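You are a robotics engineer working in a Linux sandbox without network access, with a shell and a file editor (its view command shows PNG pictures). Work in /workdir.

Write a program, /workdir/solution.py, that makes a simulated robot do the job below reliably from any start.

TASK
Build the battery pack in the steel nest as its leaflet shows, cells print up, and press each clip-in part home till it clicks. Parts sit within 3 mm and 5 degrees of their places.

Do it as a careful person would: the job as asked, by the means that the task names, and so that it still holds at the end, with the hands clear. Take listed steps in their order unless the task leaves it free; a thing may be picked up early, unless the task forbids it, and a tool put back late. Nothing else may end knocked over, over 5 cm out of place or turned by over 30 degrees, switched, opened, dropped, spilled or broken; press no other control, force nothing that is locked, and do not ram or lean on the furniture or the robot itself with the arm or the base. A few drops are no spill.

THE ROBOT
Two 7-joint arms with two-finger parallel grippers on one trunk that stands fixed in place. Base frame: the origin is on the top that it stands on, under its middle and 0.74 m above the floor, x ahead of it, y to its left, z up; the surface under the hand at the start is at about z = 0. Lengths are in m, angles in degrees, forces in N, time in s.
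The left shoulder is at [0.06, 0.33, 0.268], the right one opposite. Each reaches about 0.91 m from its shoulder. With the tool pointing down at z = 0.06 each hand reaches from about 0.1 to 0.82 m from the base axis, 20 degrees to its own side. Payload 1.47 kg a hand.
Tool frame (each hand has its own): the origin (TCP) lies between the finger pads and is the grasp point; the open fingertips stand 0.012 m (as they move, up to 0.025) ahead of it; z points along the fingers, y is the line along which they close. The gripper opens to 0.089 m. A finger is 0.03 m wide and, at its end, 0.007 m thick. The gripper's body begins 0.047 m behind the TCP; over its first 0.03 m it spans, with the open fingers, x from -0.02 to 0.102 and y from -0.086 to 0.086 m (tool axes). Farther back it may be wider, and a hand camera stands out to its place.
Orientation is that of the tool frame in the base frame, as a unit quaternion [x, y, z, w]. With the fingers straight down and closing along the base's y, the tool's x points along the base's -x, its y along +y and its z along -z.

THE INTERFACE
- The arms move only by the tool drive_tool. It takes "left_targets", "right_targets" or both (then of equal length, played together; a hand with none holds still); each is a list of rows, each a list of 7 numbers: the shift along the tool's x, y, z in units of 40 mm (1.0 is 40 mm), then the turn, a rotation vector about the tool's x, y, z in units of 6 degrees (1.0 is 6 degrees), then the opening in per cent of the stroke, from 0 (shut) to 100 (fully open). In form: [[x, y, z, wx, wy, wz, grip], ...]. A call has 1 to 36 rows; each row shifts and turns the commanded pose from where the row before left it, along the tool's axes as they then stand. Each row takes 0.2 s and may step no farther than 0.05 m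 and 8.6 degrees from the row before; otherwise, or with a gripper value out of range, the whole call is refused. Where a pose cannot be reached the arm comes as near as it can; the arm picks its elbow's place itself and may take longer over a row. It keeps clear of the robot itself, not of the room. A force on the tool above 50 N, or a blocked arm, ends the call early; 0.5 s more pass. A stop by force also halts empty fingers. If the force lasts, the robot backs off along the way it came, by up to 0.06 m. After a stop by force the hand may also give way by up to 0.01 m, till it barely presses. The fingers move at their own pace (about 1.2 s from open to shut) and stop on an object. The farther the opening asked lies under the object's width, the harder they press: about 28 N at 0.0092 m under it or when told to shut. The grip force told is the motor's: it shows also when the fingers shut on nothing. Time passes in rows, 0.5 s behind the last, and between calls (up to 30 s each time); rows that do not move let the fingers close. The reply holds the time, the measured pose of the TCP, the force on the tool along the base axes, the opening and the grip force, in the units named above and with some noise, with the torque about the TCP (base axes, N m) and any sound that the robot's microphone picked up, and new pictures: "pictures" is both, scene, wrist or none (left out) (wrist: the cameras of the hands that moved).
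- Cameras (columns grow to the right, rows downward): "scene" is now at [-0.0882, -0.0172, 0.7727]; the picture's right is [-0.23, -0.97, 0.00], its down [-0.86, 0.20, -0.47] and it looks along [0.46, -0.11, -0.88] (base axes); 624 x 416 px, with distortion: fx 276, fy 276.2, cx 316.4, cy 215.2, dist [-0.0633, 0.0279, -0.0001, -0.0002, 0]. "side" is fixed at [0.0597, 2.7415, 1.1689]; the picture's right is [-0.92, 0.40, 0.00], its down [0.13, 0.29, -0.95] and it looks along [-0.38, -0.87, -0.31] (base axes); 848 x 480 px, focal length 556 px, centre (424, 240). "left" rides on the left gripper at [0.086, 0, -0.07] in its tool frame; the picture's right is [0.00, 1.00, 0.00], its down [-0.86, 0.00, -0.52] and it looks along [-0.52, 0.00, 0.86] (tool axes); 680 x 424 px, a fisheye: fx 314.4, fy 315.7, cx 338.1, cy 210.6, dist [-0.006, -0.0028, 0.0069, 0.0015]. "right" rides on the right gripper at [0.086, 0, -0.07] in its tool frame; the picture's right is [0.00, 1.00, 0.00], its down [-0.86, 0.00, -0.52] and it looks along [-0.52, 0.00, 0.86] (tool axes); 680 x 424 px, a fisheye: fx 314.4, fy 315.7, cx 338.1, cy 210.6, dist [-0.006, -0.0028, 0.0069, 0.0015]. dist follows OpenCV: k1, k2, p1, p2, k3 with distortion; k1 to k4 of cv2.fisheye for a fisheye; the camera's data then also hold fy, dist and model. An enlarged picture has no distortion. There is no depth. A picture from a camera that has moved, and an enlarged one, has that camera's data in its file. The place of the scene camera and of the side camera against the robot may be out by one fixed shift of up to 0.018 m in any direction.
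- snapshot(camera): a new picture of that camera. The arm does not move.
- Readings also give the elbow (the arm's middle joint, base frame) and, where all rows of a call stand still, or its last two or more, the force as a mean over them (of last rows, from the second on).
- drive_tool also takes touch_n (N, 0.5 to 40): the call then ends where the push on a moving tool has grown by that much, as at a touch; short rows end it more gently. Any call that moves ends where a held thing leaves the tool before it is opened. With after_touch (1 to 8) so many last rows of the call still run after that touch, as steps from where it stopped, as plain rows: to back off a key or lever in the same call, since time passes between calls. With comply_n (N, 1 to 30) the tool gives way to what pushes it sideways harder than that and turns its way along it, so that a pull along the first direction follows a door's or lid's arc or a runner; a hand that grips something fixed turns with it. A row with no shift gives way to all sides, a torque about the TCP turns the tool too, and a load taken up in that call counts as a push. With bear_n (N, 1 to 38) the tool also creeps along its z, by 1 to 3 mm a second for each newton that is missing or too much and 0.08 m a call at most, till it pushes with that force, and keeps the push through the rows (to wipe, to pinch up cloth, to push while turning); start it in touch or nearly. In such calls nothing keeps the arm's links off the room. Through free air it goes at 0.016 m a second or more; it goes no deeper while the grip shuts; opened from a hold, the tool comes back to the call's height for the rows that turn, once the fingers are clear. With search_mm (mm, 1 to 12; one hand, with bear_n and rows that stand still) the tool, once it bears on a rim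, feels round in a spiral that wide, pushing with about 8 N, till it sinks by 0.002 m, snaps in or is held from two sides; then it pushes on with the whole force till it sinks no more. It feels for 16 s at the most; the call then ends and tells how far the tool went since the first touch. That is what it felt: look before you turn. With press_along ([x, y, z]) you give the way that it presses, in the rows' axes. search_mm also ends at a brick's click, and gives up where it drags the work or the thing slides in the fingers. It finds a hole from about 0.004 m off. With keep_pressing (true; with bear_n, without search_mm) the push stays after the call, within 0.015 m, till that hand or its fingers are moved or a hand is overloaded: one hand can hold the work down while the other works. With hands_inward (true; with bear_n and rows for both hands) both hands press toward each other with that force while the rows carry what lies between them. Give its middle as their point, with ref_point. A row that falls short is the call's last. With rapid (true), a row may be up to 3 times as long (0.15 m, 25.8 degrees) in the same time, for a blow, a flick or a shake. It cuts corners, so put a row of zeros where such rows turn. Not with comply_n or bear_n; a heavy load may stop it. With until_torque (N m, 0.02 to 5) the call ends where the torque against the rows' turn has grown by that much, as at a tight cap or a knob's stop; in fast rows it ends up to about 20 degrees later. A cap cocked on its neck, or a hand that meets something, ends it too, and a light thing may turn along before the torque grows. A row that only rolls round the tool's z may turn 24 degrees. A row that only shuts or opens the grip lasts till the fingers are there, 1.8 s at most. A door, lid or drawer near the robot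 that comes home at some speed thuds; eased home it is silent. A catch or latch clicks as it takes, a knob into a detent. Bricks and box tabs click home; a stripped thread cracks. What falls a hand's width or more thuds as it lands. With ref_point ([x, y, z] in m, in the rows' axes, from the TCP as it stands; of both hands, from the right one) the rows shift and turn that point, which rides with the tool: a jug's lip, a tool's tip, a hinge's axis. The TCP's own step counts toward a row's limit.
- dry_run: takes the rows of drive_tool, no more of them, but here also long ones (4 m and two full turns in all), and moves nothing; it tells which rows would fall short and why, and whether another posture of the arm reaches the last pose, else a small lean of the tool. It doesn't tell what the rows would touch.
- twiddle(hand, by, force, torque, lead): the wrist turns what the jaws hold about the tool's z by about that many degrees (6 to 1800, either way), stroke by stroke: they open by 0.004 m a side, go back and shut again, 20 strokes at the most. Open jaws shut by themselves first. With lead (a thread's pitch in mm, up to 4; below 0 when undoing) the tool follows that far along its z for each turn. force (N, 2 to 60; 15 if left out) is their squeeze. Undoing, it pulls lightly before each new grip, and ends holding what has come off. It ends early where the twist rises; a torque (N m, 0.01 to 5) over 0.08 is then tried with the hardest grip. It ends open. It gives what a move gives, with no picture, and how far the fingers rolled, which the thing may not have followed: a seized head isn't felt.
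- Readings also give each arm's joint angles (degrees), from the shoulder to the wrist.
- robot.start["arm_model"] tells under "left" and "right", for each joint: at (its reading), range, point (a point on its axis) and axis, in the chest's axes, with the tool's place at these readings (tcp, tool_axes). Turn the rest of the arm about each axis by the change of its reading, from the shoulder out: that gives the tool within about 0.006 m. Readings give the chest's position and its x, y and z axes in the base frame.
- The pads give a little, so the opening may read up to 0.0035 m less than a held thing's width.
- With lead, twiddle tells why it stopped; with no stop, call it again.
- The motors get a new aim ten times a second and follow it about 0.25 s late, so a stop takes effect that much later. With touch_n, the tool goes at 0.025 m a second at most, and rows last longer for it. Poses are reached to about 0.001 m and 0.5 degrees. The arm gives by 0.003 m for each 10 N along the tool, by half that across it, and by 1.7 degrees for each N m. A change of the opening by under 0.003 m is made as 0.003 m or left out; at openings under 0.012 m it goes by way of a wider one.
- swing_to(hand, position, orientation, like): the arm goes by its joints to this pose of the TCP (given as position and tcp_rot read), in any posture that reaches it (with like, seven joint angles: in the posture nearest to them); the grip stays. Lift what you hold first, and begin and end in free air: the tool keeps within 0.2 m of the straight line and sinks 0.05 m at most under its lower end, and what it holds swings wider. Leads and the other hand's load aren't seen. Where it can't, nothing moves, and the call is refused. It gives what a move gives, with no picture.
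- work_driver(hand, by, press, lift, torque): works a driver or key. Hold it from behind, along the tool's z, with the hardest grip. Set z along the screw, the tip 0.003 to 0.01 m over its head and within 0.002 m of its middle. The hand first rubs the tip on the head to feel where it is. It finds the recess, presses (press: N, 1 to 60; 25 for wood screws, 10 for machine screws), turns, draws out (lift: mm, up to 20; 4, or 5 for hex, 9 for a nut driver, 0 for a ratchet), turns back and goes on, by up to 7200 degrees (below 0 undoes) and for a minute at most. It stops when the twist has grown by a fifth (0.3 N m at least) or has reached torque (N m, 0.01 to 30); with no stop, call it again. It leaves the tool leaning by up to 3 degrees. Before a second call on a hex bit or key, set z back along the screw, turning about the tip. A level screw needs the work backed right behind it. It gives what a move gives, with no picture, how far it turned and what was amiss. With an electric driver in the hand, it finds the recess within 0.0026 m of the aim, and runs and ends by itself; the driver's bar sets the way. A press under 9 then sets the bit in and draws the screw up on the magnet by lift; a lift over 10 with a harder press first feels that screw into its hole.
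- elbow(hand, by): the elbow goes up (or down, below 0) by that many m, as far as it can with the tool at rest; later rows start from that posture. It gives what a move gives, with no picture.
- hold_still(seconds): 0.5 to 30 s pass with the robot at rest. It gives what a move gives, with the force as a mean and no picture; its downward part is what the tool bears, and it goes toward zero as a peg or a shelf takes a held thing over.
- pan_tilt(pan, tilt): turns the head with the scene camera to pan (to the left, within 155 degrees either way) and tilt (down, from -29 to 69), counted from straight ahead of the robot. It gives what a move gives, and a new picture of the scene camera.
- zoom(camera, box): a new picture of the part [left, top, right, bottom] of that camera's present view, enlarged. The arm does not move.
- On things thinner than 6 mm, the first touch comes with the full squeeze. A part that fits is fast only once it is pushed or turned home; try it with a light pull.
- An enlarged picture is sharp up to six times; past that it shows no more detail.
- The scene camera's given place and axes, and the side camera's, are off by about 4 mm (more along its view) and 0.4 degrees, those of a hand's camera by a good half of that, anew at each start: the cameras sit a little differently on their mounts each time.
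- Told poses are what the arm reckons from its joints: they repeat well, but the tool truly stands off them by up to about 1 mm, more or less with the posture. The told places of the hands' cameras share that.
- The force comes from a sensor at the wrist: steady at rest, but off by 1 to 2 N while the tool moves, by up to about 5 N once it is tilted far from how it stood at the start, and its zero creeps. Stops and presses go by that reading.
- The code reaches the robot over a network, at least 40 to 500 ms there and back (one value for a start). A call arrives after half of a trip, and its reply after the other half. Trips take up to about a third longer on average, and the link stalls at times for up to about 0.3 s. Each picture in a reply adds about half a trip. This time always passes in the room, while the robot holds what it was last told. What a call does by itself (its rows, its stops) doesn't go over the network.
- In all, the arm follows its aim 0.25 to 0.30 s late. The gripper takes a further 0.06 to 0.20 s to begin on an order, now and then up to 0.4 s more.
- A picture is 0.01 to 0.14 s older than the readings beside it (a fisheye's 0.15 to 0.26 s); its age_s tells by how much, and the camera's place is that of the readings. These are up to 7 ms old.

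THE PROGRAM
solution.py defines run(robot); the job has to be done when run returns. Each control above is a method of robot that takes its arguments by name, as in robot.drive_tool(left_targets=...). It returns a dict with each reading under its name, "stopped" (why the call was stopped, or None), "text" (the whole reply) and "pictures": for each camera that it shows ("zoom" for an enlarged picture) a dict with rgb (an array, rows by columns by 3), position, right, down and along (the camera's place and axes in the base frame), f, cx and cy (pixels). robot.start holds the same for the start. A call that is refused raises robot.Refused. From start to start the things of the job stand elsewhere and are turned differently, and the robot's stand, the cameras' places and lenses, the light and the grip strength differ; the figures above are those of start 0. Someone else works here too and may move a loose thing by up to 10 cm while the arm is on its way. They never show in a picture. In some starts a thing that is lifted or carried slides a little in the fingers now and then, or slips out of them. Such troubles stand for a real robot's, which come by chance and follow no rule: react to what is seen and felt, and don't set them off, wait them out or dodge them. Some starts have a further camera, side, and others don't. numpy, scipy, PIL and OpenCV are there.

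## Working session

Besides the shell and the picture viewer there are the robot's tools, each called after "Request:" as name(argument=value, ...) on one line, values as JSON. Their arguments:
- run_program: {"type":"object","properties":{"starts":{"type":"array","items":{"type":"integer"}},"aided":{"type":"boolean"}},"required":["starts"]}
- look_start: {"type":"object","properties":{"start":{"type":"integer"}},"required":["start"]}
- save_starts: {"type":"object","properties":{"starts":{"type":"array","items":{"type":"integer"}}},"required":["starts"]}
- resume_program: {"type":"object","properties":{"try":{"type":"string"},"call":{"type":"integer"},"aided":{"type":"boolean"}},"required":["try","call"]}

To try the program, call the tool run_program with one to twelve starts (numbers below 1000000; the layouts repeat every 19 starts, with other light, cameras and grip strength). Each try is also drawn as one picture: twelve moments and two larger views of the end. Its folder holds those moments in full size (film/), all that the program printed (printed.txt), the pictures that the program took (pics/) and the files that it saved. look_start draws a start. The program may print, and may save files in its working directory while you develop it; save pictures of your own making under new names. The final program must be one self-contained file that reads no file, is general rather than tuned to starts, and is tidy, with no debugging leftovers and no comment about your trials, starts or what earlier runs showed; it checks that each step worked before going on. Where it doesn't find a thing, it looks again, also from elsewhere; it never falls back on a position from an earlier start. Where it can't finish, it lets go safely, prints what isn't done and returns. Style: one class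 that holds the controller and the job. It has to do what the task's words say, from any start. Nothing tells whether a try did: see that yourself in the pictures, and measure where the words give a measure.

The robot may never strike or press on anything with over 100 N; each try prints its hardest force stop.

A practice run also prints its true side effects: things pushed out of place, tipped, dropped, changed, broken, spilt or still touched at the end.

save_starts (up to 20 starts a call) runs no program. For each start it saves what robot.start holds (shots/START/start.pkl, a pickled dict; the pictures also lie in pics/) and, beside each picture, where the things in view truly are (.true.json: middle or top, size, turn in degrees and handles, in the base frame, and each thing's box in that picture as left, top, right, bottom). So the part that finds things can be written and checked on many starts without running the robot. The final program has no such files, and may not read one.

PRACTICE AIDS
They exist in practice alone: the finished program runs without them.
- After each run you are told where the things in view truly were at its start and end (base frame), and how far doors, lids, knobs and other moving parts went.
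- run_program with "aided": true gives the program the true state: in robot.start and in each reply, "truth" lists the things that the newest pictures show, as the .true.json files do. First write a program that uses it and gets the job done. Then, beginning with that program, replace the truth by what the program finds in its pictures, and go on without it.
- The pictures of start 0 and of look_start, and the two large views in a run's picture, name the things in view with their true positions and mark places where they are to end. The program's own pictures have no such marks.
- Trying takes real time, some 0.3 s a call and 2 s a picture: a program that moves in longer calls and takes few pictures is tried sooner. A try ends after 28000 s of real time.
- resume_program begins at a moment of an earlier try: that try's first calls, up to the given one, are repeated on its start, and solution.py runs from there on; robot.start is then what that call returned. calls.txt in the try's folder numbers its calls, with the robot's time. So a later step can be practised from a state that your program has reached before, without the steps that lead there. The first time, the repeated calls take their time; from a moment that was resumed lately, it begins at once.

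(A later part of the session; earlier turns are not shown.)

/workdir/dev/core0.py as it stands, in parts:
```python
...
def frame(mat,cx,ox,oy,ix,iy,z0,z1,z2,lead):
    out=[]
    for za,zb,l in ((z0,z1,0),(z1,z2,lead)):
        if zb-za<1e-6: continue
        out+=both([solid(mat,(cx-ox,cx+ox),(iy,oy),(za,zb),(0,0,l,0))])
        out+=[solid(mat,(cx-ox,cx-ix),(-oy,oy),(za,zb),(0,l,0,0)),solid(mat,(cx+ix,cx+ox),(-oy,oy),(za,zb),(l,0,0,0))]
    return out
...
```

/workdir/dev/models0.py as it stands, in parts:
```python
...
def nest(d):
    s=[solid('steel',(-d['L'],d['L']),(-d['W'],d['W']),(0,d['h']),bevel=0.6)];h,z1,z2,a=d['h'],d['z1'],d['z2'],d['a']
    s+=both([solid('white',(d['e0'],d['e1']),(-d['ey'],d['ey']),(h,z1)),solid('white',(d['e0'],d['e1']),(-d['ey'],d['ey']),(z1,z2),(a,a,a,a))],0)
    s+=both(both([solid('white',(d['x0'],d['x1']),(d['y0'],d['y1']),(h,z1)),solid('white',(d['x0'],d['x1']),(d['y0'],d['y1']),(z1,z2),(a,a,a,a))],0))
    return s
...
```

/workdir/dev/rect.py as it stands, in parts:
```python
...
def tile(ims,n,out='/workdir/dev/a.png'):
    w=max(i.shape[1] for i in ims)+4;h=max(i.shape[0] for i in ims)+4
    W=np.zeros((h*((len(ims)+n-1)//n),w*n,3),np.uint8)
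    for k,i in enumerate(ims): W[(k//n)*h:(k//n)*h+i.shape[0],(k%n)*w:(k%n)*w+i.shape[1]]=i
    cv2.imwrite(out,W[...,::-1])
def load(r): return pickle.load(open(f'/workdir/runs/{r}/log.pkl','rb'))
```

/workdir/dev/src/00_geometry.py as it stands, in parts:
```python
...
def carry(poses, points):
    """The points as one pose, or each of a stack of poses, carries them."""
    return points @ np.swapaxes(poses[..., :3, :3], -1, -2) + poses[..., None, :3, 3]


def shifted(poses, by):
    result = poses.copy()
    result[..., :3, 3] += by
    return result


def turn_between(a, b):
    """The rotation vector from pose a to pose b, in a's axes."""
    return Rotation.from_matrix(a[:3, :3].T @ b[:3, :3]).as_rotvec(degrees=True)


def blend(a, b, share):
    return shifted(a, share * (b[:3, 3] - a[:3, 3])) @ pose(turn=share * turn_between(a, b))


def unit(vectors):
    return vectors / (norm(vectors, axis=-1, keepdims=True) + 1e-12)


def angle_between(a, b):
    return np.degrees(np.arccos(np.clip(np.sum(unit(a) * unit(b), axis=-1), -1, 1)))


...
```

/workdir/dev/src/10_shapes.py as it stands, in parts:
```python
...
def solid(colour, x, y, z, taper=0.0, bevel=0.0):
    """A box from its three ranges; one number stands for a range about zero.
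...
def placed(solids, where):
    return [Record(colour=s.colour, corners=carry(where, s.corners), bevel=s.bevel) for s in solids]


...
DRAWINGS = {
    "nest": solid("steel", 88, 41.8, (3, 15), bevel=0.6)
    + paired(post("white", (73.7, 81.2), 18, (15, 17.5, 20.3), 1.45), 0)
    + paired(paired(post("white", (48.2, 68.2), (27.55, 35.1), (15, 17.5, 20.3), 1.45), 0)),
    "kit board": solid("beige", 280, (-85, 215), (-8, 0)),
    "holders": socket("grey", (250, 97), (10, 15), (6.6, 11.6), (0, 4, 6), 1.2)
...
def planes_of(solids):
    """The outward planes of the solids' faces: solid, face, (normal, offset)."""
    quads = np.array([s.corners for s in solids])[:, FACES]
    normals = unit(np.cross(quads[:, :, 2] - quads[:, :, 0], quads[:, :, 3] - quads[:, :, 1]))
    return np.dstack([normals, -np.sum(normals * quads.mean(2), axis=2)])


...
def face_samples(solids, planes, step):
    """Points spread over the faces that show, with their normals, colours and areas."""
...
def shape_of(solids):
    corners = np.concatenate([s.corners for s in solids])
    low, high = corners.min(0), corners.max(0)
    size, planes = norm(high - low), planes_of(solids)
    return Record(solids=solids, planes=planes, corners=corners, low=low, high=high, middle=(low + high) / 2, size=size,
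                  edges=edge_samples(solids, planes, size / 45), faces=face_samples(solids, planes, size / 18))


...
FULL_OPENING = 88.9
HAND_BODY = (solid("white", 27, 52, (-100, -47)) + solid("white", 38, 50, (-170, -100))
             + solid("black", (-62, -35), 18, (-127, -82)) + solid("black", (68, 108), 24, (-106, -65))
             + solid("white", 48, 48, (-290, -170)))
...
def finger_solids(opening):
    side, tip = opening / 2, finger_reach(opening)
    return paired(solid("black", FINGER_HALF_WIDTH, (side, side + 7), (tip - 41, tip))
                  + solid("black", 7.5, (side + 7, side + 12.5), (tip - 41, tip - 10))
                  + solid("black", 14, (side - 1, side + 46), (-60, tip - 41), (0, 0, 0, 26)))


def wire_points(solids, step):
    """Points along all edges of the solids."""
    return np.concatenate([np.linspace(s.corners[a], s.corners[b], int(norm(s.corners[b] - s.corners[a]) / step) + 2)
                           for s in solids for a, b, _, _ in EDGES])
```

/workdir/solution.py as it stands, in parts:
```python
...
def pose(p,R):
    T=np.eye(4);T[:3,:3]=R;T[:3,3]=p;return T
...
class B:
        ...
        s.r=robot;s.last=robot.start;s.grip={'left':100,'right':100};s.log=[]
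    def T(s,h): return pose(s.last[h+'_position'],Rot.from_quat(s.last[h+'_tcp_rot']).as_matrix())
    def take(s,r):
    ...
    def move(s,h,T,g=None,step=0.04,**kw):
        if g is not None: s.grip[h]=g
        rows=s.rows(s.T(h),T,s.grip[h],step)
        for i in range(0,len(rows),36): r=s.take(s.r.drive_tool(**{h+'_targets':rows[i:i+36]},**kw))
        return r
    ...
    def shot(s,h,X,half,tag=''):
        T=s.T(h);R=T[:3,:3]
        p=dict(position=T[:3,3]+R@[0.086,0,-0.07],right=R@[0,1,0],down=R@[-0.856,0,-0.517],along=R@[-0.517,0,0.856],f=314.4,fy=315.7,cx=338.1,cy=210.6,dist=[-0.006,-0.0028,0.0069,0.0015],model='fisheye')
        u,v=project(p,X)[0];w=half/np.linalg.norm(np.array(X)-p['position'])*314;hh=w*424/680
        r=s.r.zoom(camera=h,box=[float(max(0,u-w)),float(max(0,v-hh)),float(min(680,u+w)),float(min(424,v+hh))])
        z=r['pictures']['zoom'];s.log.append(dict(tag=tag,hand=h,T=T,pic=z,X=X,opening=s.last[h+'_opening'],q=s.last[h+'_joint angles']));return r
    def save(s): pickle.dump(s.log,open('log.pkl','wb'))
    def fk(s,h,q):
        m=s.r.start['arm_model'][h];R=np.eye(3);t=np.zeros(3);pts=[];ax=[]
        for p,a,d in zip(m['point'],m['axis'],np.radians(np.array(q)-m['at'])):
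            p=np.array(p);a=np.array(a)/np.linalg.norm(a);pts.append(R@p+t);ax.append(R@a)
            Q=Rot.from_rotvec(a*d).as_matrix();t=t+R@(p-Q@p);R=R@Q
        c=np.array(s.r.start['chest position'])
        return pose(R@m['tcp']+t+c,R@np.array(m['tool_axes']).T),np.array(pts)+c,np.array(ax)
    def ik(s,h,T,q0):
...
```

```bash
cd /workdir/dev/src
cat > 40_arm.py <<'EOF'
    # ------------------------------------------------------------------------------- the arms

    def tool(self, hand):
        """The pose of the tool as the arm last told it."""
        return pose(1000 * np.array(self.reading[hand + "_position"]),
                    Rotation.from_quat(self.reading[hand + "_tcp_rot"]).as_matrix())

    def joints(self, hand):
        return np.array(self.reading[hand + "_joint angles"])

    def gap(self, hand):
        return 1000 * self.reading[hand + "_opening"]

    def force(self, hand):
        return np.array(self.reading[hand + "_wrist_force"])

    def column(self, hand):
        return carry(self.chest, 1000 * np.array(self.robot.start["arm_model"][hand]["point"][:1]))[0] * [1, 1, 0]

    def forward(self, hand, joints):
        """For each row of joint angles: the tool's pose and the places and axes of the joints."""
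        model = self.robot.start["arm_model"][hand]
        frames = np.tile(self.chest, (len(joints), 1, 1))
        places, axes = [], []
        for point, axis, turn in zip(1000 * np.array(model["point"]), unit(np.array(model["axis"])), (joints - model["at"]).T):
            places.append(carry(frames, point[None])[:, 0])
            axes.append(frames[:, :3, :3] @ axis)
            step = np.tile(np.eye(4), (len(joints), 1, 1))
            step[:, :3, :3] = Rotation.from_rotvec(np.outer(turn, axis), degrees=True).as_matrix()
            step[:, :3, 3] = point - step[:, :3, :3] @ point
            frames = frames @ step
        tool = pose(1000 * np.array(model["tcp"]), Rotation.from_matrix(np.transpose(model["tool_axes"])).as_matrix())
        return frames @ tool, np.stack(places, 1), np.stack(axes, 1)

    def solve(self, hand, goals, joints):
        """Joint angles that reach the goals, found from the given ones, and how awkward each posture is."""
        low, high = np.transpose(self.robot.start["arm_model"][hand]["range"])
        joints = joints.copy()
        for sweep in range(32):
            tools, places, axes = self.forward(hand, joints)
            twist = Rotation.from_matrix(goals[:, :3, :3] @ np.swapaxes(tools[:, :3, :3], 1, 2)).as_rotvec()
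            error = np.hstack([(goals - tools)[:, :3, 3] / 300, twist])
            slopes = np.dstack([np.cross(axes, tools[:, None, :3, 3] - places) / 300, axes])
            free = np.clip(np.minimum(joints - low, high - joints) / 25, 0.05, 1) ** 2
            free[:, 6] = 1
            wish = -np.radians(joints) * [0, 0, 0.15, 0, 0.05, 0, 0] * free * (sweep < 24)
            weighted = slopes * free[:, :, None]
            rest = error - np.einsum("nj,njk->nk", wish, slopes)
            pull = np.linalg.solve(np.swapaxes(slopes, 1, 2) @ weighted + 1e-3 * np.eye(6), rest[..., None])
            step = wish + (weighted @ pull)[..., 0]
            joints += np.degrees(step / np.maximum(1, np.abs(step).max(1, keepdims=True) / 0.5))
            joints[:, 6] = (joints[:, 6] + 180) % 360 - 180
            joints[:, :6] = np.clip(joints[:, :6], low[:6] + 1, high[:6] - 1)
        room = np.minimum(joints - low, high - joints)
        cost = (np.sum(np.maximum(0, 1 - room / 18) ** 2, axis=1) * 2 + np.sum((joints[:, [2, 4]] / 130) ** 2, axis=1)
                + np.maximum(0, 1 - joints[:, 3] / 55) * 4 + np.maximum(0, 1 - (places[:, 4, 2] - 60) / 60) * 4)
        return joints, np.where((norm(error, axis=1) < 0.004) & (room[:, 6] > 4), cost, np.inf)

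    def postures(self, hand, goals):
        """The most natural posture for each goal and its awkwardness, infinite where there is none."""
        model = self.robot.start["arm_model"][hand]
        side = np.sign(model["axis"][0][2])
        outward = goals[:, :3, 3] - 200 * goals[:, :3, 2] - self.column(hand)
        bearing = side * np.degrees(np.arctan2(outward[:, 1], outward[:, 0]))
        best, cost = np.zeros((len(goals), 7)), np.full(len(goals), np.inf)
        for seed in POSTURE_SEEDS:
            todo = np.flatnonzero(cost > 1.0)
            if len(todo):
                joints, trial = self.solve(hand, goals[todo], seed + np.outer(bearing[todo], np.eye(7)[0]))
                better = trial < cost[todo]
                best[todo[better]], cost[todo[better]] = joints[better], trial[better]
        return best, cost

    def rows(self, hand, waypoints, step, turn):
        """The rows that take the commanded pose through the waypoints."""
        rows, last = [], self.aim[hand]
        for goal in waypoints:
            shift, twist = goal[:3, 3] - last[:3, 3], turn_between(last, goal)
            count = int(max(1, np.ceil(norm(shift) / step), np.ceil(norm(twist) / turn)))
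            for k in range(count):
                along = blend(last, goal, k / count)[:3, :3].T @ shift
                rows.append([*map(float, along / count / 40), *map(float, twist / count / 6),
                             float(np.clip(100 * self.opening[hand] / FULL_OPENING, 0, 100))])
            last = goal
        return rows

    def in_reach(self, hand, waypoints):
        try:
            reply = self.robot.dry_run(**{hand + "_targets": self.rows(hand, waypoints, 1000, 170)})
        except self.robot.Refused:
            return False
        return "fall short" not in reply["text"]

    def drive(self, hand, waypoints, step=40.0, turn=8.0, **options):
        """Moves the tool through the waypoints. False if a touch or anything else ended the move early.

        Rows count from the commanded pose, which the arm doesn't tell, so it is tracked here and
        averaged against the readings.
        """
        rows = self.rows(hand, waypoints, step, turn)
        for first in range(0, len(rows), 36):
            self.reading = self.robot.drive_tool(**{hand + "_targets": rows[first:first + 36]}, **options)
            if self.reading["stopped"]:
                break
        told, goal = self.tool(hand), waypoints[-1]
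        astray = norm((told - goal)[:3, 3]) > 2 or norm(turn_between(told, goal)) > 1
        far = norm((goal - self.aim[hand])[:3, 3]) > 100
        self.agreed[hand] = 1 if self.reading["stopped"] or astray or far else min(self.agreed[hand] + 1, 4)
        self.aim[hand] = blend(goal, told, 1 / self.agreed[hand])
        return not self.reading["stopped"] and norm((told - goal)[:3, 3]) < 5 and norm(turn_between(told, goal)) < 3

    def set_opening(self, hand, opening):
        if opening != self.opening[hand]:
            self.opening[hand] = opening
            self.reading = self.robot.drive_tool(**{hand + "_targets": self.rows(hand, [self.aim[hand]], 40, 8)})

    def route(self, hand, goal, joints):
        """Waypoints that take the hand and its load over everything on the table to the goal."""
        start, column = self.aim[hand], self.column(hand)
        swing = joints - self.joints(hand)
        count = int(np.clip(max(norm((goal - start)[:3, 3]) / 36, np.abs(swing).max() / 7.5), 2, 26))
        shares = np.linspace(0, 1, count + 1)[:, None]
        path = self.forward(hand, self.joints(hand) + shares * swing)[0]
        path[0], path[-1] = start, goal
        line = start[:3, 3] + shares * (goal - start)[:3, 3]
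        outward = (line - column) * [1, 1, 0]
        nearest = min(280, *norm(outward[[0, -1]], axis=1))
        path[:, :3, 3] = line + unit(outward) * np.maximum(0, nearest - norm(outward, axis=1, keepdims=True))
        points = [HAND_BODY_POINTS, wire_points(finger_solids(self.opening[hand]), 20)]
        if self.load and self.load.hand == hand:
            points.append(carry(self.load.pose, SHAPES[self.load.part.kind].corners))
        points = carry(path, np.concatenate(points))
        floor = np.maximum(self.relief(20, outskirts=True)(points) + 15, self.table + 55)
        level = np.max(path[:, 2, 3] + np.max(floor - points[..., 2], axis=1))
        path[:, 2, 3] = np.maximum(path[:, 2, 3], level)
        return [*path, goal]

    def travel(self, hand, goal, joints, then=()):
        """Brings the tool to the goal, so that it can go on through the further poses. False if it can't."""
        pace = (25, 6) if self.load else (40, 8)
        path = self.route(hand, goal, joints)
        if self.in_reach(hand, [*path, *then]):
            return self.drive(hand, path, *pace)
        level = max(max(p[2, 3] for p in path) + 70, self.table + 200)
        above_start, above_goal = (shifted(p, (level - p[2, 3]) * Z) for p in (self.aim[hand], goal))
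        like, cost = self.solve(hand, above_goal[None], joints[None])
        if not np.isfinite(cost[0]) or not self.drive(hand, [above_start], *pace):
            return False
        try:
            self.reading = self.robot.swing_to(hand=hand, position=(above_goal[:3, 3] / 1000).tolist(), like=like[0].tolist(),
                                               orientation=Rotation.from_matrix(above_goal[:3, :3]).as_quat().tolist())
        except self.robot.Refused:
            return False
        self.aim[hand], self.agreed[hand] = self.tool(hand), 1
        return self.in_reach(hand, [goal, *then]) and self.drive(hand, [goal], *pace)

    def park(self, hand):
        """Moves the hand out to its own side, clear of the work."""
        column = self.column(hand)
        spot = column + [105, 385 * np.sign(column[1]), 330]
        goals = np.array([pose(spot, yaw * Z) @ POINTING_DOWN for yaw in range(0, 360, 30)])
        joints, cost = self.postures(hand, goals)
        order = np.argsort(cost + np.abs(joints - self.joints(hand)).max(1) / 100)
        return any(self.travel(hand, goals[k], joints[k]) for k in order[:3])

    def take_over(self, hand):
        """Makes this the working hand: the other one leaves the table first."""
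        if hand != self.working:
            self.park(next(other for other in HANDS if other != hand))
            self.working = hand

    # ------------------------------------------------------------------- what is on the table

    def scenery(self, without=None):
        """The solids of everything whose place is known, in the base frame."""
        if self.nest is None:
            return []
        solids = placed(DRAWINGS["kit board"] + DRAWINGS["holders"] + DRAWINGS["nest"], self.nest)
        for part in self.parts:
            if part.pose is not None and part is not without and not (self.load and part is self.load.part):
                solids += placed(DRAWINGS[part.kind], part.pose)
        return solids

    def relief(self, margin, without=None, outskirts=False, columns=False):
        """A function that gives the height of what stands under points, with everything widened by the margin."""
        solids = self.scenery(without)
        if outskirts:
            solids += placed(OUTSKIRTS, self.nest) if self.nest is not None else UNEXPLORED
        if columns:
            solids += placed(HEAD_POLE, np.eye(4)) + [s for hand in HANDS for s in placed(ARM_COLUMN, pose(self.column(hand)))]
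        cell, corner = max(0.4, abs(margin) / 5), np.array([-300, -1100])
        heights = np.zeros((int(2000 / cell), int(1200 / cell)), np.float32)
        for body in sorted(solids, key=lambda s: s.corners[:, 2].max()):
            outline = cv2.convexHull(np.int32(16 * (body.corners[:, :2] - corner) / cell))
            top = float(body.corners[:, 2].max() - self.table)
            cv2.fillConvexPoly(heights, outline, top, shift=4)
            if margin > 0:
                cv2.polylines(heights, [outline], True, top, max(1, round(2 * margin / cell)), shift=4)

        def under(points):
            at = np.clip(((points[..., :2] - corner) / cell + 0.5).astype(int), 0, np.array(heights.shape[::-1]) - 1)
            return heights[at[..., 1], at[..., 0]] + self.table
        return under

EOF
cat >> 10_shapes.py <<'EOF'
HAND_BODY_POINTS = np.concatenate([wire_points(HAND_BODY, 25), face_samples(HAND_BODY, planes_of(HAND_BODY), 25).points])
ARM_COLUMN = solid("white", 55, 55, (0, 14)) + solid("white", 42, 42, (0, 340))
HEAD_POLE = solid("black", (-110, 35), 40, (0, 800))
POSTURE_SEEDS = np.array([[0, 0, 0, 120, 0, 60, 0], [-60, 0, 60, 140, 60, 60, 0], [60, 0, -60, 140, -60, 60, 0],
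                          [0, 10, 30, 150, 140, 0, 0], [0, 10, -30, 150, -140, 0, 0]], float)

# Room that is left for whatever else stands on the table: round the kit board (in the nest's
# frame), and everywhere as long as the kit board has not been found.
OUTSKIRTS = (solid("", (370, 900), 700, (0, 140)) + solid("", (-900, -400), 700, (0, 140)) + solid("", (-400, -305), 700, (0, 30))
             + [s for k in range(8) for s in solid("", 900, (250 + 20 * k, 700), (0, 35 * (k + 1)))])
UNEXPLORED = solid("", 1200, 1200, (0, 250))

EOF
cat > ../t_reach.py <<'EOF'
def run(robot):
    import time
    np.set_printoptions(suppress=True,linewidth=200,precision=0)
    b=PackBuilder(robot);h='right'
    b.take_over(h)
    print('left',b.tool('left')[:3,3],b.joints('left'))
    b.nest=pose((270,-80,8),-90*Z);b.opening[h]=40
    G=pose((330,-330,200),90*Z)@POINTING_DOWN
    q,c=b.postures(h,G[None]);print(b.travel(h,G,q[0]),q,c,b.joints(h))
    for r in (105,125,150,180,215):
      for lean,d in ((0,0),(20,0),(45,0),(20,90),(45,90),(20,180)):
        out=[];t=time.time()
        for yaw in ((0,90,180,270) if lean==0 else (d,d+180)):
            az=pose(b.column(h),40*Z)
            G=az@pose((r,0,26))@pose(turn=d*Z)@pose(turn=lean*Y)@pose(turn=(yaw-d)*Z)@POINTING_DOWN
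            H=shifted(G,40*Z)
            q,c=b.postures(h,G[None])
            if not np.isfinite(c[0]): out.append(f'{yaw}:noik');continue
            path=b.route(h,H,q[0])+[G]
            try: txt=robot.dry_run(right_targets=b.rows(h,path,1000,170))['text']
            except robot.Refused as e: txt=str(e)
            out.append(f"{yaw}:c{c[0]:.1f} q{q[0]} "+('OK' if 'fall short' not in txt else f'FAIL/{len(path)} '+txt[28:40]+'..'+txt[-150:]))
        print(r,lean,d,round(time.time()-t,1));print('   '+'\n   '.join(out))
EOF
cat > 30_class.py <<'EOF'
class PackBuilder:
    def __init__(self, robot):
        self.robot = robot
        self.reading = robot.start
        self.chest = pose(1000 * np.array(robot.start["chest position"]), np.transpose(robot.start["chest axes"]))
        self.aim = {hand: self.tool(hand) for hand in HANDS}
        self.agreed = dict.fromkeys(HANDS, 1)
        self.opening = dict.fromkeys(HANDS, FULL_OPENING)
        self.working = None
        self.load = None
        self.nest = None
        self.table = 0.0
        self.parts = []

EOF
cd /workdir; cat dev/src/{00,10,30,40}*.py > solution.py; echo >> solution.py; cat dev/t_reach.py >> solution.py
python3 - <<'EOF'
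import pickle,time
exec(open('solution.py').read())
np.set_printoptions(suppress=True,linewidth=200,precision=1)
r=Record(start=pickle.load(open('shots/0/start.pkl','rb')))
b=PackBuilder(r)
for h in HANDS: print(b.forward(h,b.joints(h)[None])[0][0]-b.tool(h))
G=np.array([pose((x,-200,30),yaw*Z)@POINTING_DOWN for x in range(100,800,20) for yaw in range(0,360,30)])
t=time.time();q,c=b.postures('right',G);print(time.time()-t,len(G));print(c.reshape(-1,12)[::2]);print(q[::25])
b.nest=pose((270,-80,8),-90*Z);t=time.time();p=b.route('right',G[100],q[100]);print(time.time()-t,np.array(p)[:,:3,3])
EOF
```

```text
[[ 0.  -0.  -0.   0.2]
 [-0.   0.  -0.   0.2]
 [ 0.  -0.  -0.   0.2]
 [ 0.   0.   0.   0. ]]
[[ 0.  -0.   0.  -0. ]
 [-0.  -0.  -0.  -0.3]
 [-0.  -0.   0.   0.1]
 [ 0.   0.   0.   0. ]]
0.1656806468963623 420
[[3.6 3.4 3.5 3.4 3.4 2.4 3.6 inf inf inf inf 3.6]
 [2.5 1.5 3.6 1.5 2.  2.1 inf inf inf inf inf 2.1]
 [1.9 3.8 4.3 3.7 1.5 3.8 inf inf inf inf 3.8 1.5]
 [1.9 1.9 1.9 1.9 1.1 1.9 1.9 1.9 1.9 1.9 1.9 1.3]
 [1.  1.3 1.  1.  1.  1.  1.  1.  1.  1.  1.  1. ]
 [0.2 1.1 0.2 0.2 0.2 0.2 0.2 0.2 0.2 0.2 0.2 0.2]
 [0.  1.  0.  0.  0.  0.  0.  0.  0.  0.  0.  0. ]
 [0.  0.7 0.  0.  0.  0.  0.  0.  0.  0.  0.  0. ]
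 [0.1 0.8 0.  0.  0.  0.  0.  0.  0.  0.  0.  0. ]
 [0.1 0.7 0.  0.  0.  0.  0.  0.  0.  0.  0.  0. ]
 [0.2 0.4 0.  0.  0.  0.  0.  0.  0.  0.  0.  0. ]
 [0.2 0.3 0.  0.  0.  0.  0.  0.  0.  0.  0.  0. ]
 [0.3 0.2 0.  0.  0.  0.  0.  0.  0.  0.  0.  0. ]
 [0.4 0.1 0.  0.  0.  0.  0.  0.  0.  0.  0.  0. ]
 [0.5 0.1 0.  0.  0.  0.  0.  0.  0.  0.  0.  0. ]
 [0.6 0.  0.  0.  0.  0.  0.  0.  0.  0.  0.  0. ]
 [0.7 0.  0.  0.  0.  0.  0.  0.  0.  0.  0.  0. ]
 [inf inf inf inf inf inf inf inf inf inf inf inf]]
[[  92.3   -8.2  -16.2  166.   173.9  -22.    81.9]
 [ 140.8  -21.6  -64.4  167.7  136.7  -29.    87.6]
 [ 154.7    2.6 -109.9  158.  -173.9  -23.   -20.8]
 [  16.7  -29.8   37.1  180.    37.1   29.8  106.8]
 [  32.   -18.1    1.5  175.4    1.2   22.7   92.3]
 [  28.   -10.7    0.6  168.8    0.3   21.9   58.3]
 [  24.7   -4.2    0.2  161.9    0.    22.3   24.9]
 [  22.2    1.7   -0.   154.7    0.    23.6   -7.9]
 [  19.9    7.2   -0.1  147.2    0.    25.6  -40.1]
 [  17.7   12.6    0.3  139.4   -0.1   28.   -71.9]
 [  15.4   17.9    1.   131.2   -0.6   30.9 -103.1]
 [  13.    23.4    2.2  122.4   -1.5   34.2 -133.7]
 [  10.    32.     3.8  108.    -3.1   40.1 -164.4]
 [  15.9   38.3   -3.9   97.2    3.4   44.7  160.5]
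 [  14.    45.3   -2.8   84.7    2.6   50.1  130.3]
 [  12.3   53.8   -1.8   69.4    1.7   56.9  100.3]
 [  10.9   66.6   -0.9   45.9    0.9   67.5   70.2]]
0.003137826919555664 [[ 459.6 -446.4  257. ]
 [ 445.3 -428.8  240.8]
 [ 431.1 -411.2  224.6]
 [ 416.8 -393.6  208.4]
 [ 402.6 -376.   192.1]
 [ 388.3 -358.4  175.9]
 [ 374.1 -340.8  175. ]
 [ 359.8 -323.2  175. ]
 [ 345.5 -305.6  175. ]
 [ 331.3 -288.   175. ]
 [ 317.  -270.4  175. ]
 [ 302.8 -252.8  175. ]
 [ 288.5 -235.2  175. ]
 [ 274.3 -217.6  175. ]
 [ 260.  -200.   175. ]
 [ 260.  -200.    30. ]]
```

Request:
run_program(starts=[0], aided=true)

```text
start 0: the program ran to its end; ended at 32 s after 61 calls; force stops 0; side effects: none; picture: runs/008_start0/film.png
truly, at the start (base frame, m): pack chassis middle [0.26, 0.115, 0.023], turned -90.0 degrees; pack cell middle [0.242, -0.384, 0.009], turned -169.0 degrees; spacer pad middle [0.379, -0.159, 0.01], turned -165.0 degrees; pack cell middle [0.299, -0.241, 0.013], turned -90.0 degrees; protection board middle [0.447, -0.24, 0.021], turned -90.0 degrees; tab bridge middle [0.127, -0.209, 0.005], turned 111.0 degrees; terminal block middle [0.324, -0.327, 0.014], turned 154.0 degrees; fuse middle [0.411, -0.355, 0.011], turned -96.0 degrees; pack cover middle [0.437, 0.092, 0.023], turned 149.0 degrees; terminal cap middle [0.447, -0.315, 0.014], turned 17.0 degrees; pack kit board middle [0.335, -0.08, 0.008], turned -90.0 degrees; assembly nest middle [0.27, -0.08, 0.018], turned -90.0 degrees; new anvil middle [0.365, 0.25, 0.019], turned -90.0 degrees; anvil holder middle [0.365, 0.25, 0.005], turned -90.0 degrees; pack leaflet middle [0.643, -0.128, 0.133], turned -86.0 degrees; work t-shirt middle [0.134, -0.544, 0.046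], its own corners (two of the hem, then the upper outer ends) [[0.092, -0.641, 0.002], [0.11, -0.61, 0.002], [0.174, -0.641, 0.031], [0.16, -0.639, 0.004]], the middle of its top edge [0.156, -0.485, 0.079], 12% lying open
truly, at the end (base frame, m): pack chassis middle [0.26, 0.115, 0.023], turned -90.0 degrees; pack cell middle [0.242, -0.384, 0.009], turned -169.0 degrees; spacer pad middle [0.379, -0.159, 0.01], turned -165.0 degrees; pack cell middle [0.299, -0.241, 0.013], turned -90.0 degrees; protection board middle [0.447, -0.24, 0.021], turned -90.0 degrees; tab bridge middle [0.127, -0.209, 0.005], turned 111.0 degrees; terminal block middle [0.324, -0.327, 0.014], turned 154.0 degrees; fuse middle [0.411, -0.355, 0.011], turned -96.0 degrees; pack cover middle [0.437, 0.092, 0.023], turned 149.0 degrees; terminal cap middle [0.447, -0.315, 0.014], turned 17.0 degrees; assembly nest middle [0.27, -0.08, 0.018], turned -90.0 degrees; pack kit board middle [0.335, -0.08, 0.008], turned -90.0 degrees; work t-shirt middle [0.134, -0.544, 0.046], its own corners (two of the hem, then the upper outer ends) [[0.092, -0.641, 0.002], [0.11, -0.61, 0.002], [0.174, -0.641, 0.031], [0.16, -0.639, 0.004]], the middle of its top edge [0.156, -0.485, 0.079], 12% lying open; pack leaflet middle [0.643, -0.128, 0.133], turned -86.0 degrees; stop bar middle [0.293, 0.4, 0.096], turned -90.0 degrees; upper die shoe middle [0.287, 0.4, 0.073], turned -90.0 degrees
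joint 2, 4 at its end (1 is at the shoulder); short by 0.008 m and 3.0 degrees; another posture of the arm reaches the last pose)
   180:c0.3 q[ 40. -13.  -0. 169.   0.  44.   0.] OK
180 45 0 0.5
   0:c0.7 q[-54. -70. 101. 143.  50.  96. 131.] OK
   180:c0.0 q[ 40.  11.  -0. 148.   0.  66.   0.] OK
180 20 90 0.8
   90:c1.2 q[ 55.  10.  22. 158. 141. -32. -16.] FAIL/18  row 8, 9, 1.., 16, 17, 18 (row 8: joint 2, 4 at its end (1 is at the shoulder); short by 0.014 m and 2.0 degrees; another posture of the arm reaches the last pose)
   270:c2.0 q[ 74. -28. -25. 180. -50.  42. -35.] OK
180 45 90 0.7
   90:c0.7 q[ 70.  -3.   7. 168. -43.  55. 165.] OK
   270:c0.2 q[ 76.  -3.   1. 168. -43.  55. -15.] OK
180 20 180 1.0
   180:c3.0 q[  50.  -22.   22.  180.  141.   -4. -109.] FAIL/26  row 13, 14,..011 m and 5.0 degrees; no clear posture reaches the last pose from here; it does with the tool turned by [11.0, 9.0, 5.0] degrees about the base axes)
   360:c2.9 q[ 43. -20.   9. 175. 165.  -5.  27.] FAIL/22  row 9, 10, ..7 m and 2.0 degrees; no clear posture reaches the last pose from here; it does with the tool turned by [-19.0, 23.0, 0.0] degrees about the base axes)
215 0 0 1.9
   0:c2.3 q[ 26. -23.  22. 179.  21.  24. 167.] OK
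   90:c1.1 q[-34.  68.  92. 162.  99. -69.  -3.] OK
   180:c1.8 q[ 30. -23.  16. 180.  16.  23.  -9.] OK
   270:c1.1 q[114.  68. -92. 162. -99. -69.   3.] OK
215 20 0 0.6
   0:c1.7 q[ 10.  28.  36. 134. 160. -45.  23.] FAIL/21  row 7, 8, 9.., 15, 16, 17 (row 7: joint 2, 4 at its end (1 is at the shoulder); short by 0.011 m and 5.0 degrees; another posture of the arm reaches the last pose)
   180:c0.0 q[ 40.  -7.  -0. 163.   0.  44.   0.] OK
215 45 0 0.5
   0:c0.7 q[-58. -81.  99. 135.  54. 106. 126.] OK
   180:c0.0 q[ 40.  15.  -0. 141.   0.  69.   0.] OK
215 20 90 0.7
   90:c0.9 q[ 58. -17.  -8. 174. -42.  34. 138.] OK
   270:c1.0 q[ 47. -17.   5. 175. -36.  32. -46.] OK
215 45 90 0.5
   90:c0.4 q[ 66.   1.   6. 162. -47.  55. 164.] OK
   270:c0.1 q[ 72.   1.   0. 163. -47.  55. -17.] OK
215 20 180 0.9
   180:c2.6 q[ 28. -20.  48. 179. 118.   4. -82.] FAIL/23  row 14, 15,.. 21, 22, 23 (row 14: joint 2, 4 at its end (1 is at the shoulder); short by 0.009 m and 4.0 degrees; another posture of the arm reaches the last pose)
   360:c1.7 q[ 37. -13.  19. 170. 154.  -3.  42.] FAIL/20  row 9, 10, ..7, 18, 19, 20 (row 9: joint 2, 4 at its end (1 is at the shoulder); short by 0.01 m and 3.0 degrees; another posture of the arm reaches the last pose)
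```

```bash
cd /workdir; cat runs/008_start0/printed.txt | sed -e 's/the arm would meet the robot.s body/BODY/; s/another posture of the arm reaches the last pose/OTHER/; s/no clear posture reaches the last pose from here/NONE/; s/it does with the tool turned by/turn/; s/  */ /g; s/right hand would fall short//; s/\. / /g' | cut -c1-190
```

```text
left [164 715 330.] [ -16 -25 -48 115 -19 83 -118.]
True [[ -2 -40 2 156 1 64 89.]] [0.] [-32 -45 28 155 21 68 71.]
105 0 0 1.9
 0:c3.5 q[ 60 -13 -14 172 171 -21 14.] FAIL/23 row 9, 10, ..8, 19, 20, 21, 22, 23 (row 9: BODY; short by 0.009 m and 4.0 degrees; NONE)
 90:c2.9 q[121 -35 -53 180 127 -35 -9.] FAIL/23 row 12, 13,. 21, 22, 23 (row 12: joint 2, 4 at its end (1 is at the shoulder); short by 0.008 m and 1.0 degrees; NONE)
 180:noik
 270:c2.9 q[ -41 -35 53 180 -127 -35 9.] FAIL/22 row 13, 14,.., 18, 19, 20, 21, 22 (row 13: BODY; short by 0.01 m and 11.0 degrees; NONE)
105 20 0 1.0
 0:c2.2 q[ -2 -55 69 180 55 71 144.] FAIL/12 row 9, 10, ..02 m and 6.0 degrees; NONE; turn [-29.0, 4.0, 7.0] degrees about the base axes)
 180:c2.2 q[ -2 -55 69 180 55 71 -36.] OK
105 45 0 2.5
 0:c0.6 q[-46 -34 97 161 33 71 150.] FAIL/13 row 12, 13 ..ll short: row 12, 13 (row 12: BODY; short by 0.032 m and 0.0 degrees; OTHER)
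 180:c0.0 q[ 40 0 -0 163 0 61 0.] FAIL/12 row 11, 12 ..ll short: row 11, 12 (row 11: BODY; short by 0.032 m and 0.0 degrees; OTHER)
105 20 90 0.6
 90:c1.6 q[ 80 3 13 169 152 -28 -11.] FAIL/20 row 10, 11,.., 16, 17, 18, 19, 20 (row 10: BODY; short by 0.006 m and 1.0 degrees; NONE)
 270:noik
105 45 90 1.3
 90:c1.2 q[ 81 33 27 155 140 -48 21.] FAIL/18 row 10, 11,.., 14, 15, 16, 17, 18 (row 10: BODY; short by 0.008 m and 3.0 degrees; NONE)
 270:c1.3 q[101 -12 -9 177 -33 58 -9.] FAIL/20 row 17, 18,. row 17, 18, 19, 20 (row 17: BODY; short by 0.008 m and 10.0 degrees; NONE)
105 20 180 0.1
 180:noik
 360:noik
125 0 0 2.0
 0:c3.7 q[ 58 -9 -14 168 174 -21 10.] FAIL/23 row 8, 9, 1..5 m and 3.0 degrees; NONE; turn [-19.0, 23.0, 0.0] degrees about the base axes)
 90:c3.7 q[ 23 -9 14 168 -174 -21 -99.] FAIL/28 row 14, 15,..9 m and 16.0 degrees; NONE; turn [-30.0, 3.0, 0.0] degrees about the base axes)
 180:noik
 270:c3.7 q[ 57 -9 -14 168 174 -21 99.] FAIL/23 row 8, 9, 1..5 m and 3.0 degrees; NONE; turn [-19.0, 23.0, 0.0] degrees about the base axes)
125 20 0 0.8
 0:c2.7 q[ 13 15 31 152 170 -36 14.] FAIL/22 row 7, 8, 9..6 m and 3.0 degrees; NONE; turn [-10.0, 12.0, 0.0] degrees about the base axes)
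 180:c1.8 q[ 40 -27 0 180 0 47 0.] OK
125 45 0 0.8
 0:c0.7 q[-49 -46 100 156 40 79 143.] OK
 180:c0.0 q[ 40 3 -0 159 0 62 0.] OK
125 20 90 0.6
 90:c1.4 q[ 73 4 14 166 149 -29 -13.] FAIL/20 row 9, 10, ..1 m and 1.0 degrees; NONE; turn [-29.0, 2.0, -7.0] degrees about the base axes)
 270:noik
125 45 90 1.2
 90:c1.1 q[ 77 33 26 154 137 -50 19.] FAIL/18 row 9, 10, . m and 1.0 degrees; NONE; turn [-13.0, -1.0, -8.0] degrees about the base axes)
 270:c1.0 q[ 86 -9 2 175 -34 56 -12.] FAIL/18 row 18 (row..4 m and 0.0 degrees; NONE; turn [-7.0, 8.0, -11.0] degrees about the base axes)
125 20 180 0.1
 180:noik
 360:noik
150 0 0 1.8
 0:c3.6 q[ 69 -5 -26 163 174 -21 8.] FAIL/23 row 9, 10, ..1 m and 5.0 degrees; NONE; turn [-10.0, 12.0, 0.0] degrees about the base axes)
 90:c2.2 q[-41 57 102 175 105 -58 3.] FAIL/19 row 18, 19 . row 18, 19 (row 18: joint 2, 4 at its end (1 is at the shoulder); short by 0.017 m and 0.0 degrees; OTHER)
 180:noik
 270:c2.2 q[ 121 56 -102 175 -105 -58 -3.] FAIL/23 row 22, 23 . row 22, 23 (row 22: joint 2, 4 at its end (1 is at the shoulder); short by 0.018 m and 0.0 degrees; OTHER)
150 20 0 0.7
 0:c2.1 q[ 60 -22 -26 175 -14 46 -170.] OK
 180:c0.9 q[ 40 -20 -0 175 0 45 0.] OK
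150 45 0 0.5
 0:c0.7 q[-51 -58 101 150 46 87 136.] OK
 180:c0.0 q[ 40 7 -0 154 0 64 0.] OK
150 20 90 0.5
 90:c1.3 q[ 64 7 18 162 145 -30 -14.] FAIL/19 row 9, 10, .., 17, 18, 19 (row 9: joint 2, 4 at its end (1 is at the shoulder); short by 0.013 m and 1.0 degrees; OTHER)
 270:noik
150 45 90 0.7
 90:c1.0 q[ 22 -16 68 173 -21 48 154.] OK
 270:c0.6 q[ 81 -6 2 172 -39 55 -13.] OK
150 20 180 0.1
 180:noik
 360:noik
180 0 0 1.9
 0:c3.9 q[-35 2 78 157 174 -22 8.] FAIL/23 row 8, 9, 1.., 21, 22, 23 (row 8: joint 2, 4 at its end (1 is at the shoulder); short by 0.008 m and 3.0 degrees; OTHER)
 90:c1.4 q[-36 80 93 170 95 -80 4.] OK
 180:noik
 270:c1.4 q[116 80 -93 170 -95 -81 -4.] OK
180 20 0 0.8
 0:c1.9 q[ 11 22 34 141 164 -41 20.] FAIL/22 row 7, 8, 9.., 16, 17, 18 (row 7: joint 2, 4 at its end (1 is at the shoulder); short by 0.008 m and 3.0 degrees; OTHER)
 180:c0.3 q[ 40 -13 -0 169 0 44 0.] OK
180 45 0 0.5
 0:c0.7 q[-54 -70 101 143 50 96 131.] OK
 180:c0.0 q[ 40 11 -0 148 0 66 0.] OK
180 20 90 0.8
 90:c1.2 q[ 55 10 22 158 141 -32 -16.] FAIL/18 row 8, 9, 1.., 16, 17, 18 (row 8: joint 2, 4 at its end (1 is at the shoulder); short by 0.014 m and 2.0 degrees; OTHER)
 270:c2.0 q[ 74 -28 -25 180 -50 42 -35.] OK
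180 45 90 0.7
 90:c0.7 q[ 70 -3 7 168 -43 55 165.] OK
 270:c0.2 q[ 76 -3 1 168 -43 55 -15.] OK
180 20 180 1.0
 180:c3.0 q[ 50 -22 22 180 141 -4 -109.] FAIL/26 row 13, 14,..011 m and 5.0 degrees; NONE; turn [11.0, 9.0, 5.0] degrees about the base axes)
 360:c2.9 q[ 43 -20 9 175 165 -5 27.] FAIL/22 row 9, 10, ..7 m and 2.0 degrees; NONE; turn [-19.0, 23.0, 0.0] degrees about the base axes)
215 0 0 1.9
 0:c2.3 q[ 26 -23 22 179 21 24 167.] OK
 90:c1.1 q[-34 68 92 162 99 -69 -3.] OK
 180:c1.8 q[ 30 -23 16 180 16 23 -9.] OK
 270:c1.1 q[114 68 -92 162 -99 -69 3.] OK
215 20 0 0.6
 0:c1.7 q[ 10 28 36 134 160 -45 23.] FAIL/21 row 7, 8, 9.., 15, 16, 17 (row 7: joint 2, 4 at its end (1 is at the shoulder); short by 0.011 m and 5.0 degrees; OTHER)
 180:c0.0 q[ 40 -7 -0 163 0 44 0.] OK
215 45 0 0.5
 0:c0.7 q[-58 -81 99 135 54 106 126.] OK
 180:c0.0 q[ 40 15 -0 141 0 69 0.] OK
215 20 90 0.7
 90:c0.9 q[ 58 -17 -8 174 -42 34 138.] OK
 270:c1.0 q[ 47 -17 5 175 -36 32 -46.] OK
215 45 90 0.5
 90:c0.4 q[ 66 1 6 162 -47 55 164.] OK
 270:c0.1 q[ 72 1 0 163 -47 55 -17.] OK
215 20 180 0.9
 180:c2.6 q[ 28 -20 48 179 118 4 -82.] FAIL/23 row 14, 15,. 21, 22, 23 (row 14: joint 2, 4 at its end (1 is at the shoulder); short by 0.009 m and 4.0 degrees; OTHER)
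 360:c1.7 q[ 37 -13 19 170 154 -3 42.] FAIL/20 row 9, 10, ..7, 18, 19, 20 (row 9: joint 2, 4 at its end (1 is at the shoulder); short by 0.01 m and 3.0 degrees; OTHER)
```

```bash
cd /workdir/dev/src
python3 - <<'EOF'
s=open('40_arm.py').read()
s=s.replace('''    def in_reach(self, hand, waypoints):
        try:
            reply = self.robot.dry_run(**{hand + "_targets": self.rows(hand, waypoints, 1000, 170)})
        except self.robot.Refused:
            return False
        return "fall short" not in reply["text"]
''','''    def rehearse(self, hand, waypoints):
        """What the robot says to these waypoints, without moving."""
        try:
            return self.robot.dry_run(**{hand + "_targets": self.rows(hand, waypoints, 1000, 170)})["text"]
        except self.robot.Refused:
            return "would fall short"

    def in_reach(self, hand, waypoints):
        return "fall short" not in self.rehearse(hand, waypoints)
''')
s=s.replace('''        if self.in_reach(hand, [*path, *then]):
            return self.drive(hand, path, *pace)
''','''        verdict = self.rehearse(hand, [*path, *then])
        if "fall short" not in verdict:
            return self.drive(hand, path, *pace)
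        if "no clear posture" in verdict:
            return False
''')
open('40_arm.py','w').write(s)
s=open('30_class.py').read()
s=s.replace('''        self.working = None
''','''        self.mount = {hand: inv(self.aim[hand]) @ camera_pose(robot.start["pictures"][hand]) for hand in HANDS}
        self.correction = {}
        self.working = None
''')
open('30_class.py','w').write(s)
EOF
cat > 20_pictures.py <<'EOF'
# ---------------------------------------------------------------------------------- pictures


def camera_pose(picture):
    axes = np.transpose([picture["right"], picture["down"], picture["along"]])
    return pose(1000 * np.array(picture["position"]), Rotation.from_matrix(axes).as_matrix())


def pixels(view, seen):
    """Where points, given in the camera's frame, lie in an enlarged picture."""
    return seen[..., :2] / np.maximum(seen[..., 2:], 1) * view.f + view.centre


EOF
cat > 50_camera.py <<'EOF'
    # ------------------------------------------------------------------------ taking pictures

    def camera(self, view):
        return view.told @ self.correction.get(view.hand, np.eye(4))

    def photo(self, hand, target, radius):
        """An enlarged picture of what lies within the radius of the target, from where the hand is."""
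        self.reading = self.robot.hold_still(seconds=0.5)
        lens = self.robot.start["pictures"][hand]
        seen = carry(inv(self.tool(hand) @ self.mount[hand]), target[None])[0]
        height, width = lens["rgb"].shape[:2]
        half = lens["f"] * max(np.arctan(radius / norm(seen)), np.radians(9))
        middle = [lens["cx"], lens["cy"]] + lens["f"] * np.radians(angle_between(seen, Z)) * unit(seen[:2])
        middle = np.clip(middle, 20, [width - 20, height - 20])
        box = np.clip([middle - half, middle + half], 0, [width, height])
        picture = self.robot.zoom(camera=hand, box=box.ravel().tolist())["pictures"]["zoom"]
        told = camera_pose(picture)
        return Record(hand=hand, rgb=picture["rgb"], f=picture["f"], centre=np.array([picture["cx"], picture["cy"]]) - 0.5,
                      told=told, tool=told @ inv(self.mount[hand]), opening=self.gap(hand), cache={})

    def look_at(self, hand, target, radius, distance, dislike):
        """Takes a picture of the target from the place that suits best. None if the arm finds no such place.

        dislike gives a cost for each camera pose of a stack.
        """
        self.take_over(hand)
        self.set_opening(hand, FULL_OPENING)
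        raised = np.clip(np.degrees(np.arctan(radius / distance)) - 7, 0, 17)
        sights = [(0, 0)] + list(itertools.product(range(0, 360, 30), (18, 34, 50)))
        cameras = np.array([pose(target, bearing * Z) @ pose(turn=slant * Y) @ pose(distance * Z, roll * Z)
                            @ POINTING_DOWN @ pose(turn=-raised * X)
                            for bearing, slant in sights for roll in range(0, 360, 45)])
        tools = cameras @ inv(self.mount[hand])
        points = carry(tools, np.concatenate([HAND_BODY_POINTS, wire_points(finger_solids(FULL_OPENING), 15)]))
        room = (points[..., 2] - self.relief(15, columns=True)(points)).min(1)
        outside = (points[..., 2] - self.relief(10, outskirts=True)(points)).min(1) < 0
        sight_lines = target + np.linspace(0.2, 0.9, 20)[:, None] * (cameras[:, None, :3, 3] - target)
        blind = (sight_lines[..., 2] < self.relief(5, columns=True)(sight_lines)).any(1)
        lean = angle_between(tools[:, :3, 2], -Z)
        usable = np.flatnonzero((room > 30) & (lean < 70))
        joints, cost = self.postures(hand, tools[usable])
        cost += (dislike(cameras) + 6 * blind + 6 * outside + (lean / 70) ** 2)[usable]
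        cost += np.abs(joints - self.joints(hand)).max(1) / 120
        for k in np.argsort(cost)[:12]:
            if np.isfinite(cost[k]) and self.travel(hand, tools[usable[k]], joints[k]):
                return self.photo(hand, target, radius)
        return None

EOF
cat > ../t_collect.py <<'EOF'
def run(robot):
    import pickle,time
    t0=time.time()
    b=PackBuilder(robot);h='right';log=[];truth={}
    def note(r):
        for t in r.get('truth') or []:
            if isinstance(t,dict) and 'centre' in t: truth[(t['name'],tuple(t['centre']))]=t
    note(robot.start)
    class R:
        Refused=robot.Refused;start=robot.start
        def __getattr__(s,n):
            def f(**k):
                r=getattr(robot,n)(**k)
                if n=='zoom': note(r)
                return r
            return f
    b.robot=R()
    slant=lambda c: angle_between(c[:,:3,3]-tgt,Z)
    def add(tag,v):
        if v is None: print('no view',tag);return
        log.append(dict(vars(v),tag=tag,target=tgt))
    for y in (-150,-480,180):
        tgt=np.array([300.,y,0]);add('wide',b.look_at(h,tgt,330,560,lambda c:(slant(c)/20)**2))
    n=[t for t in truth.values() if t['name']=='assembly nest'][0]
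    b.nest=pose((*(1000*np.array(n['centre'][:2])),8),-90*Z)
    for x,y in ((-240,-120),(-240,140),(0,140),(240,140),(240,-120),(0,-120)):
        tgt=carry(b.nest,np.array([[x,y,0.]]))[0];add('tile',b.look_at(h,tgt,175,420,lambda c:(slant(c)/20)**2))
    tgt=b.nest[:3,3]+15*Z;prev=[]
    for k in range(4):
        def dis(c):
            d=((slant(c)-25)/20)**2
            for p in prev: d=d+3*np.maximum(0,1-angle_between(c[:,:3,0],p[:3,0])/80)+2*np.maximum(0,1-angle_between(c[:,:3,3]-tgt,p[:3,3]-tgt)/35)
            return d
        v=b.look_at(h,tgt,100,(200,270)[k%2],dis);add('nest',v);prev.append(v.told)
    names={'pack chassis':'chassis','pack cell':'cell','pack cover':'cover'}
    items=[(names.get(t['name'],t['name']),1000*np.array(t['centre'])) for t in truth.values()]
    items=[i for i in items if i[0] in DRAWINGS and i[0]!='nest']
    items.sort(key=lambda i:np.arctan2(i[1][1]+330,i[1][0]-60),reverse=True)
    for kind,tgt in items:
        size=shape_of(DRAWINGS[kind]).size;prev=[]
        for k in range(2):
            def dis(c):
                d=((slant(c)-30)/15)**2
                for p in prev: d=d+6*np.maximum(0,1-angle_between(c[:,:3,3]-tgt,p[:3,3]-tgt)/60)
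                return d
            v=b.look_at(h,tgt,size/2+18,max(185,size*1.45),dis);add(kind,v)
            if v: prev.append(v.told)
    pickle.dump(dict(log=log,truth=list(truth.values()),nest=b.nest),open('log.pkl','wb'))
    print(len(items),'parts',len(log),'views',round(time.time()-t0),'s')
EOF
cd /workdir; cat dev/src/{00,10,20,30,40,50}*.py > solution.py; echo >> solution.py; cat dev/t_collect.py >> solution.py; python3 -c "exec(open('solution.py').read())"
```

```text
(no output)
```

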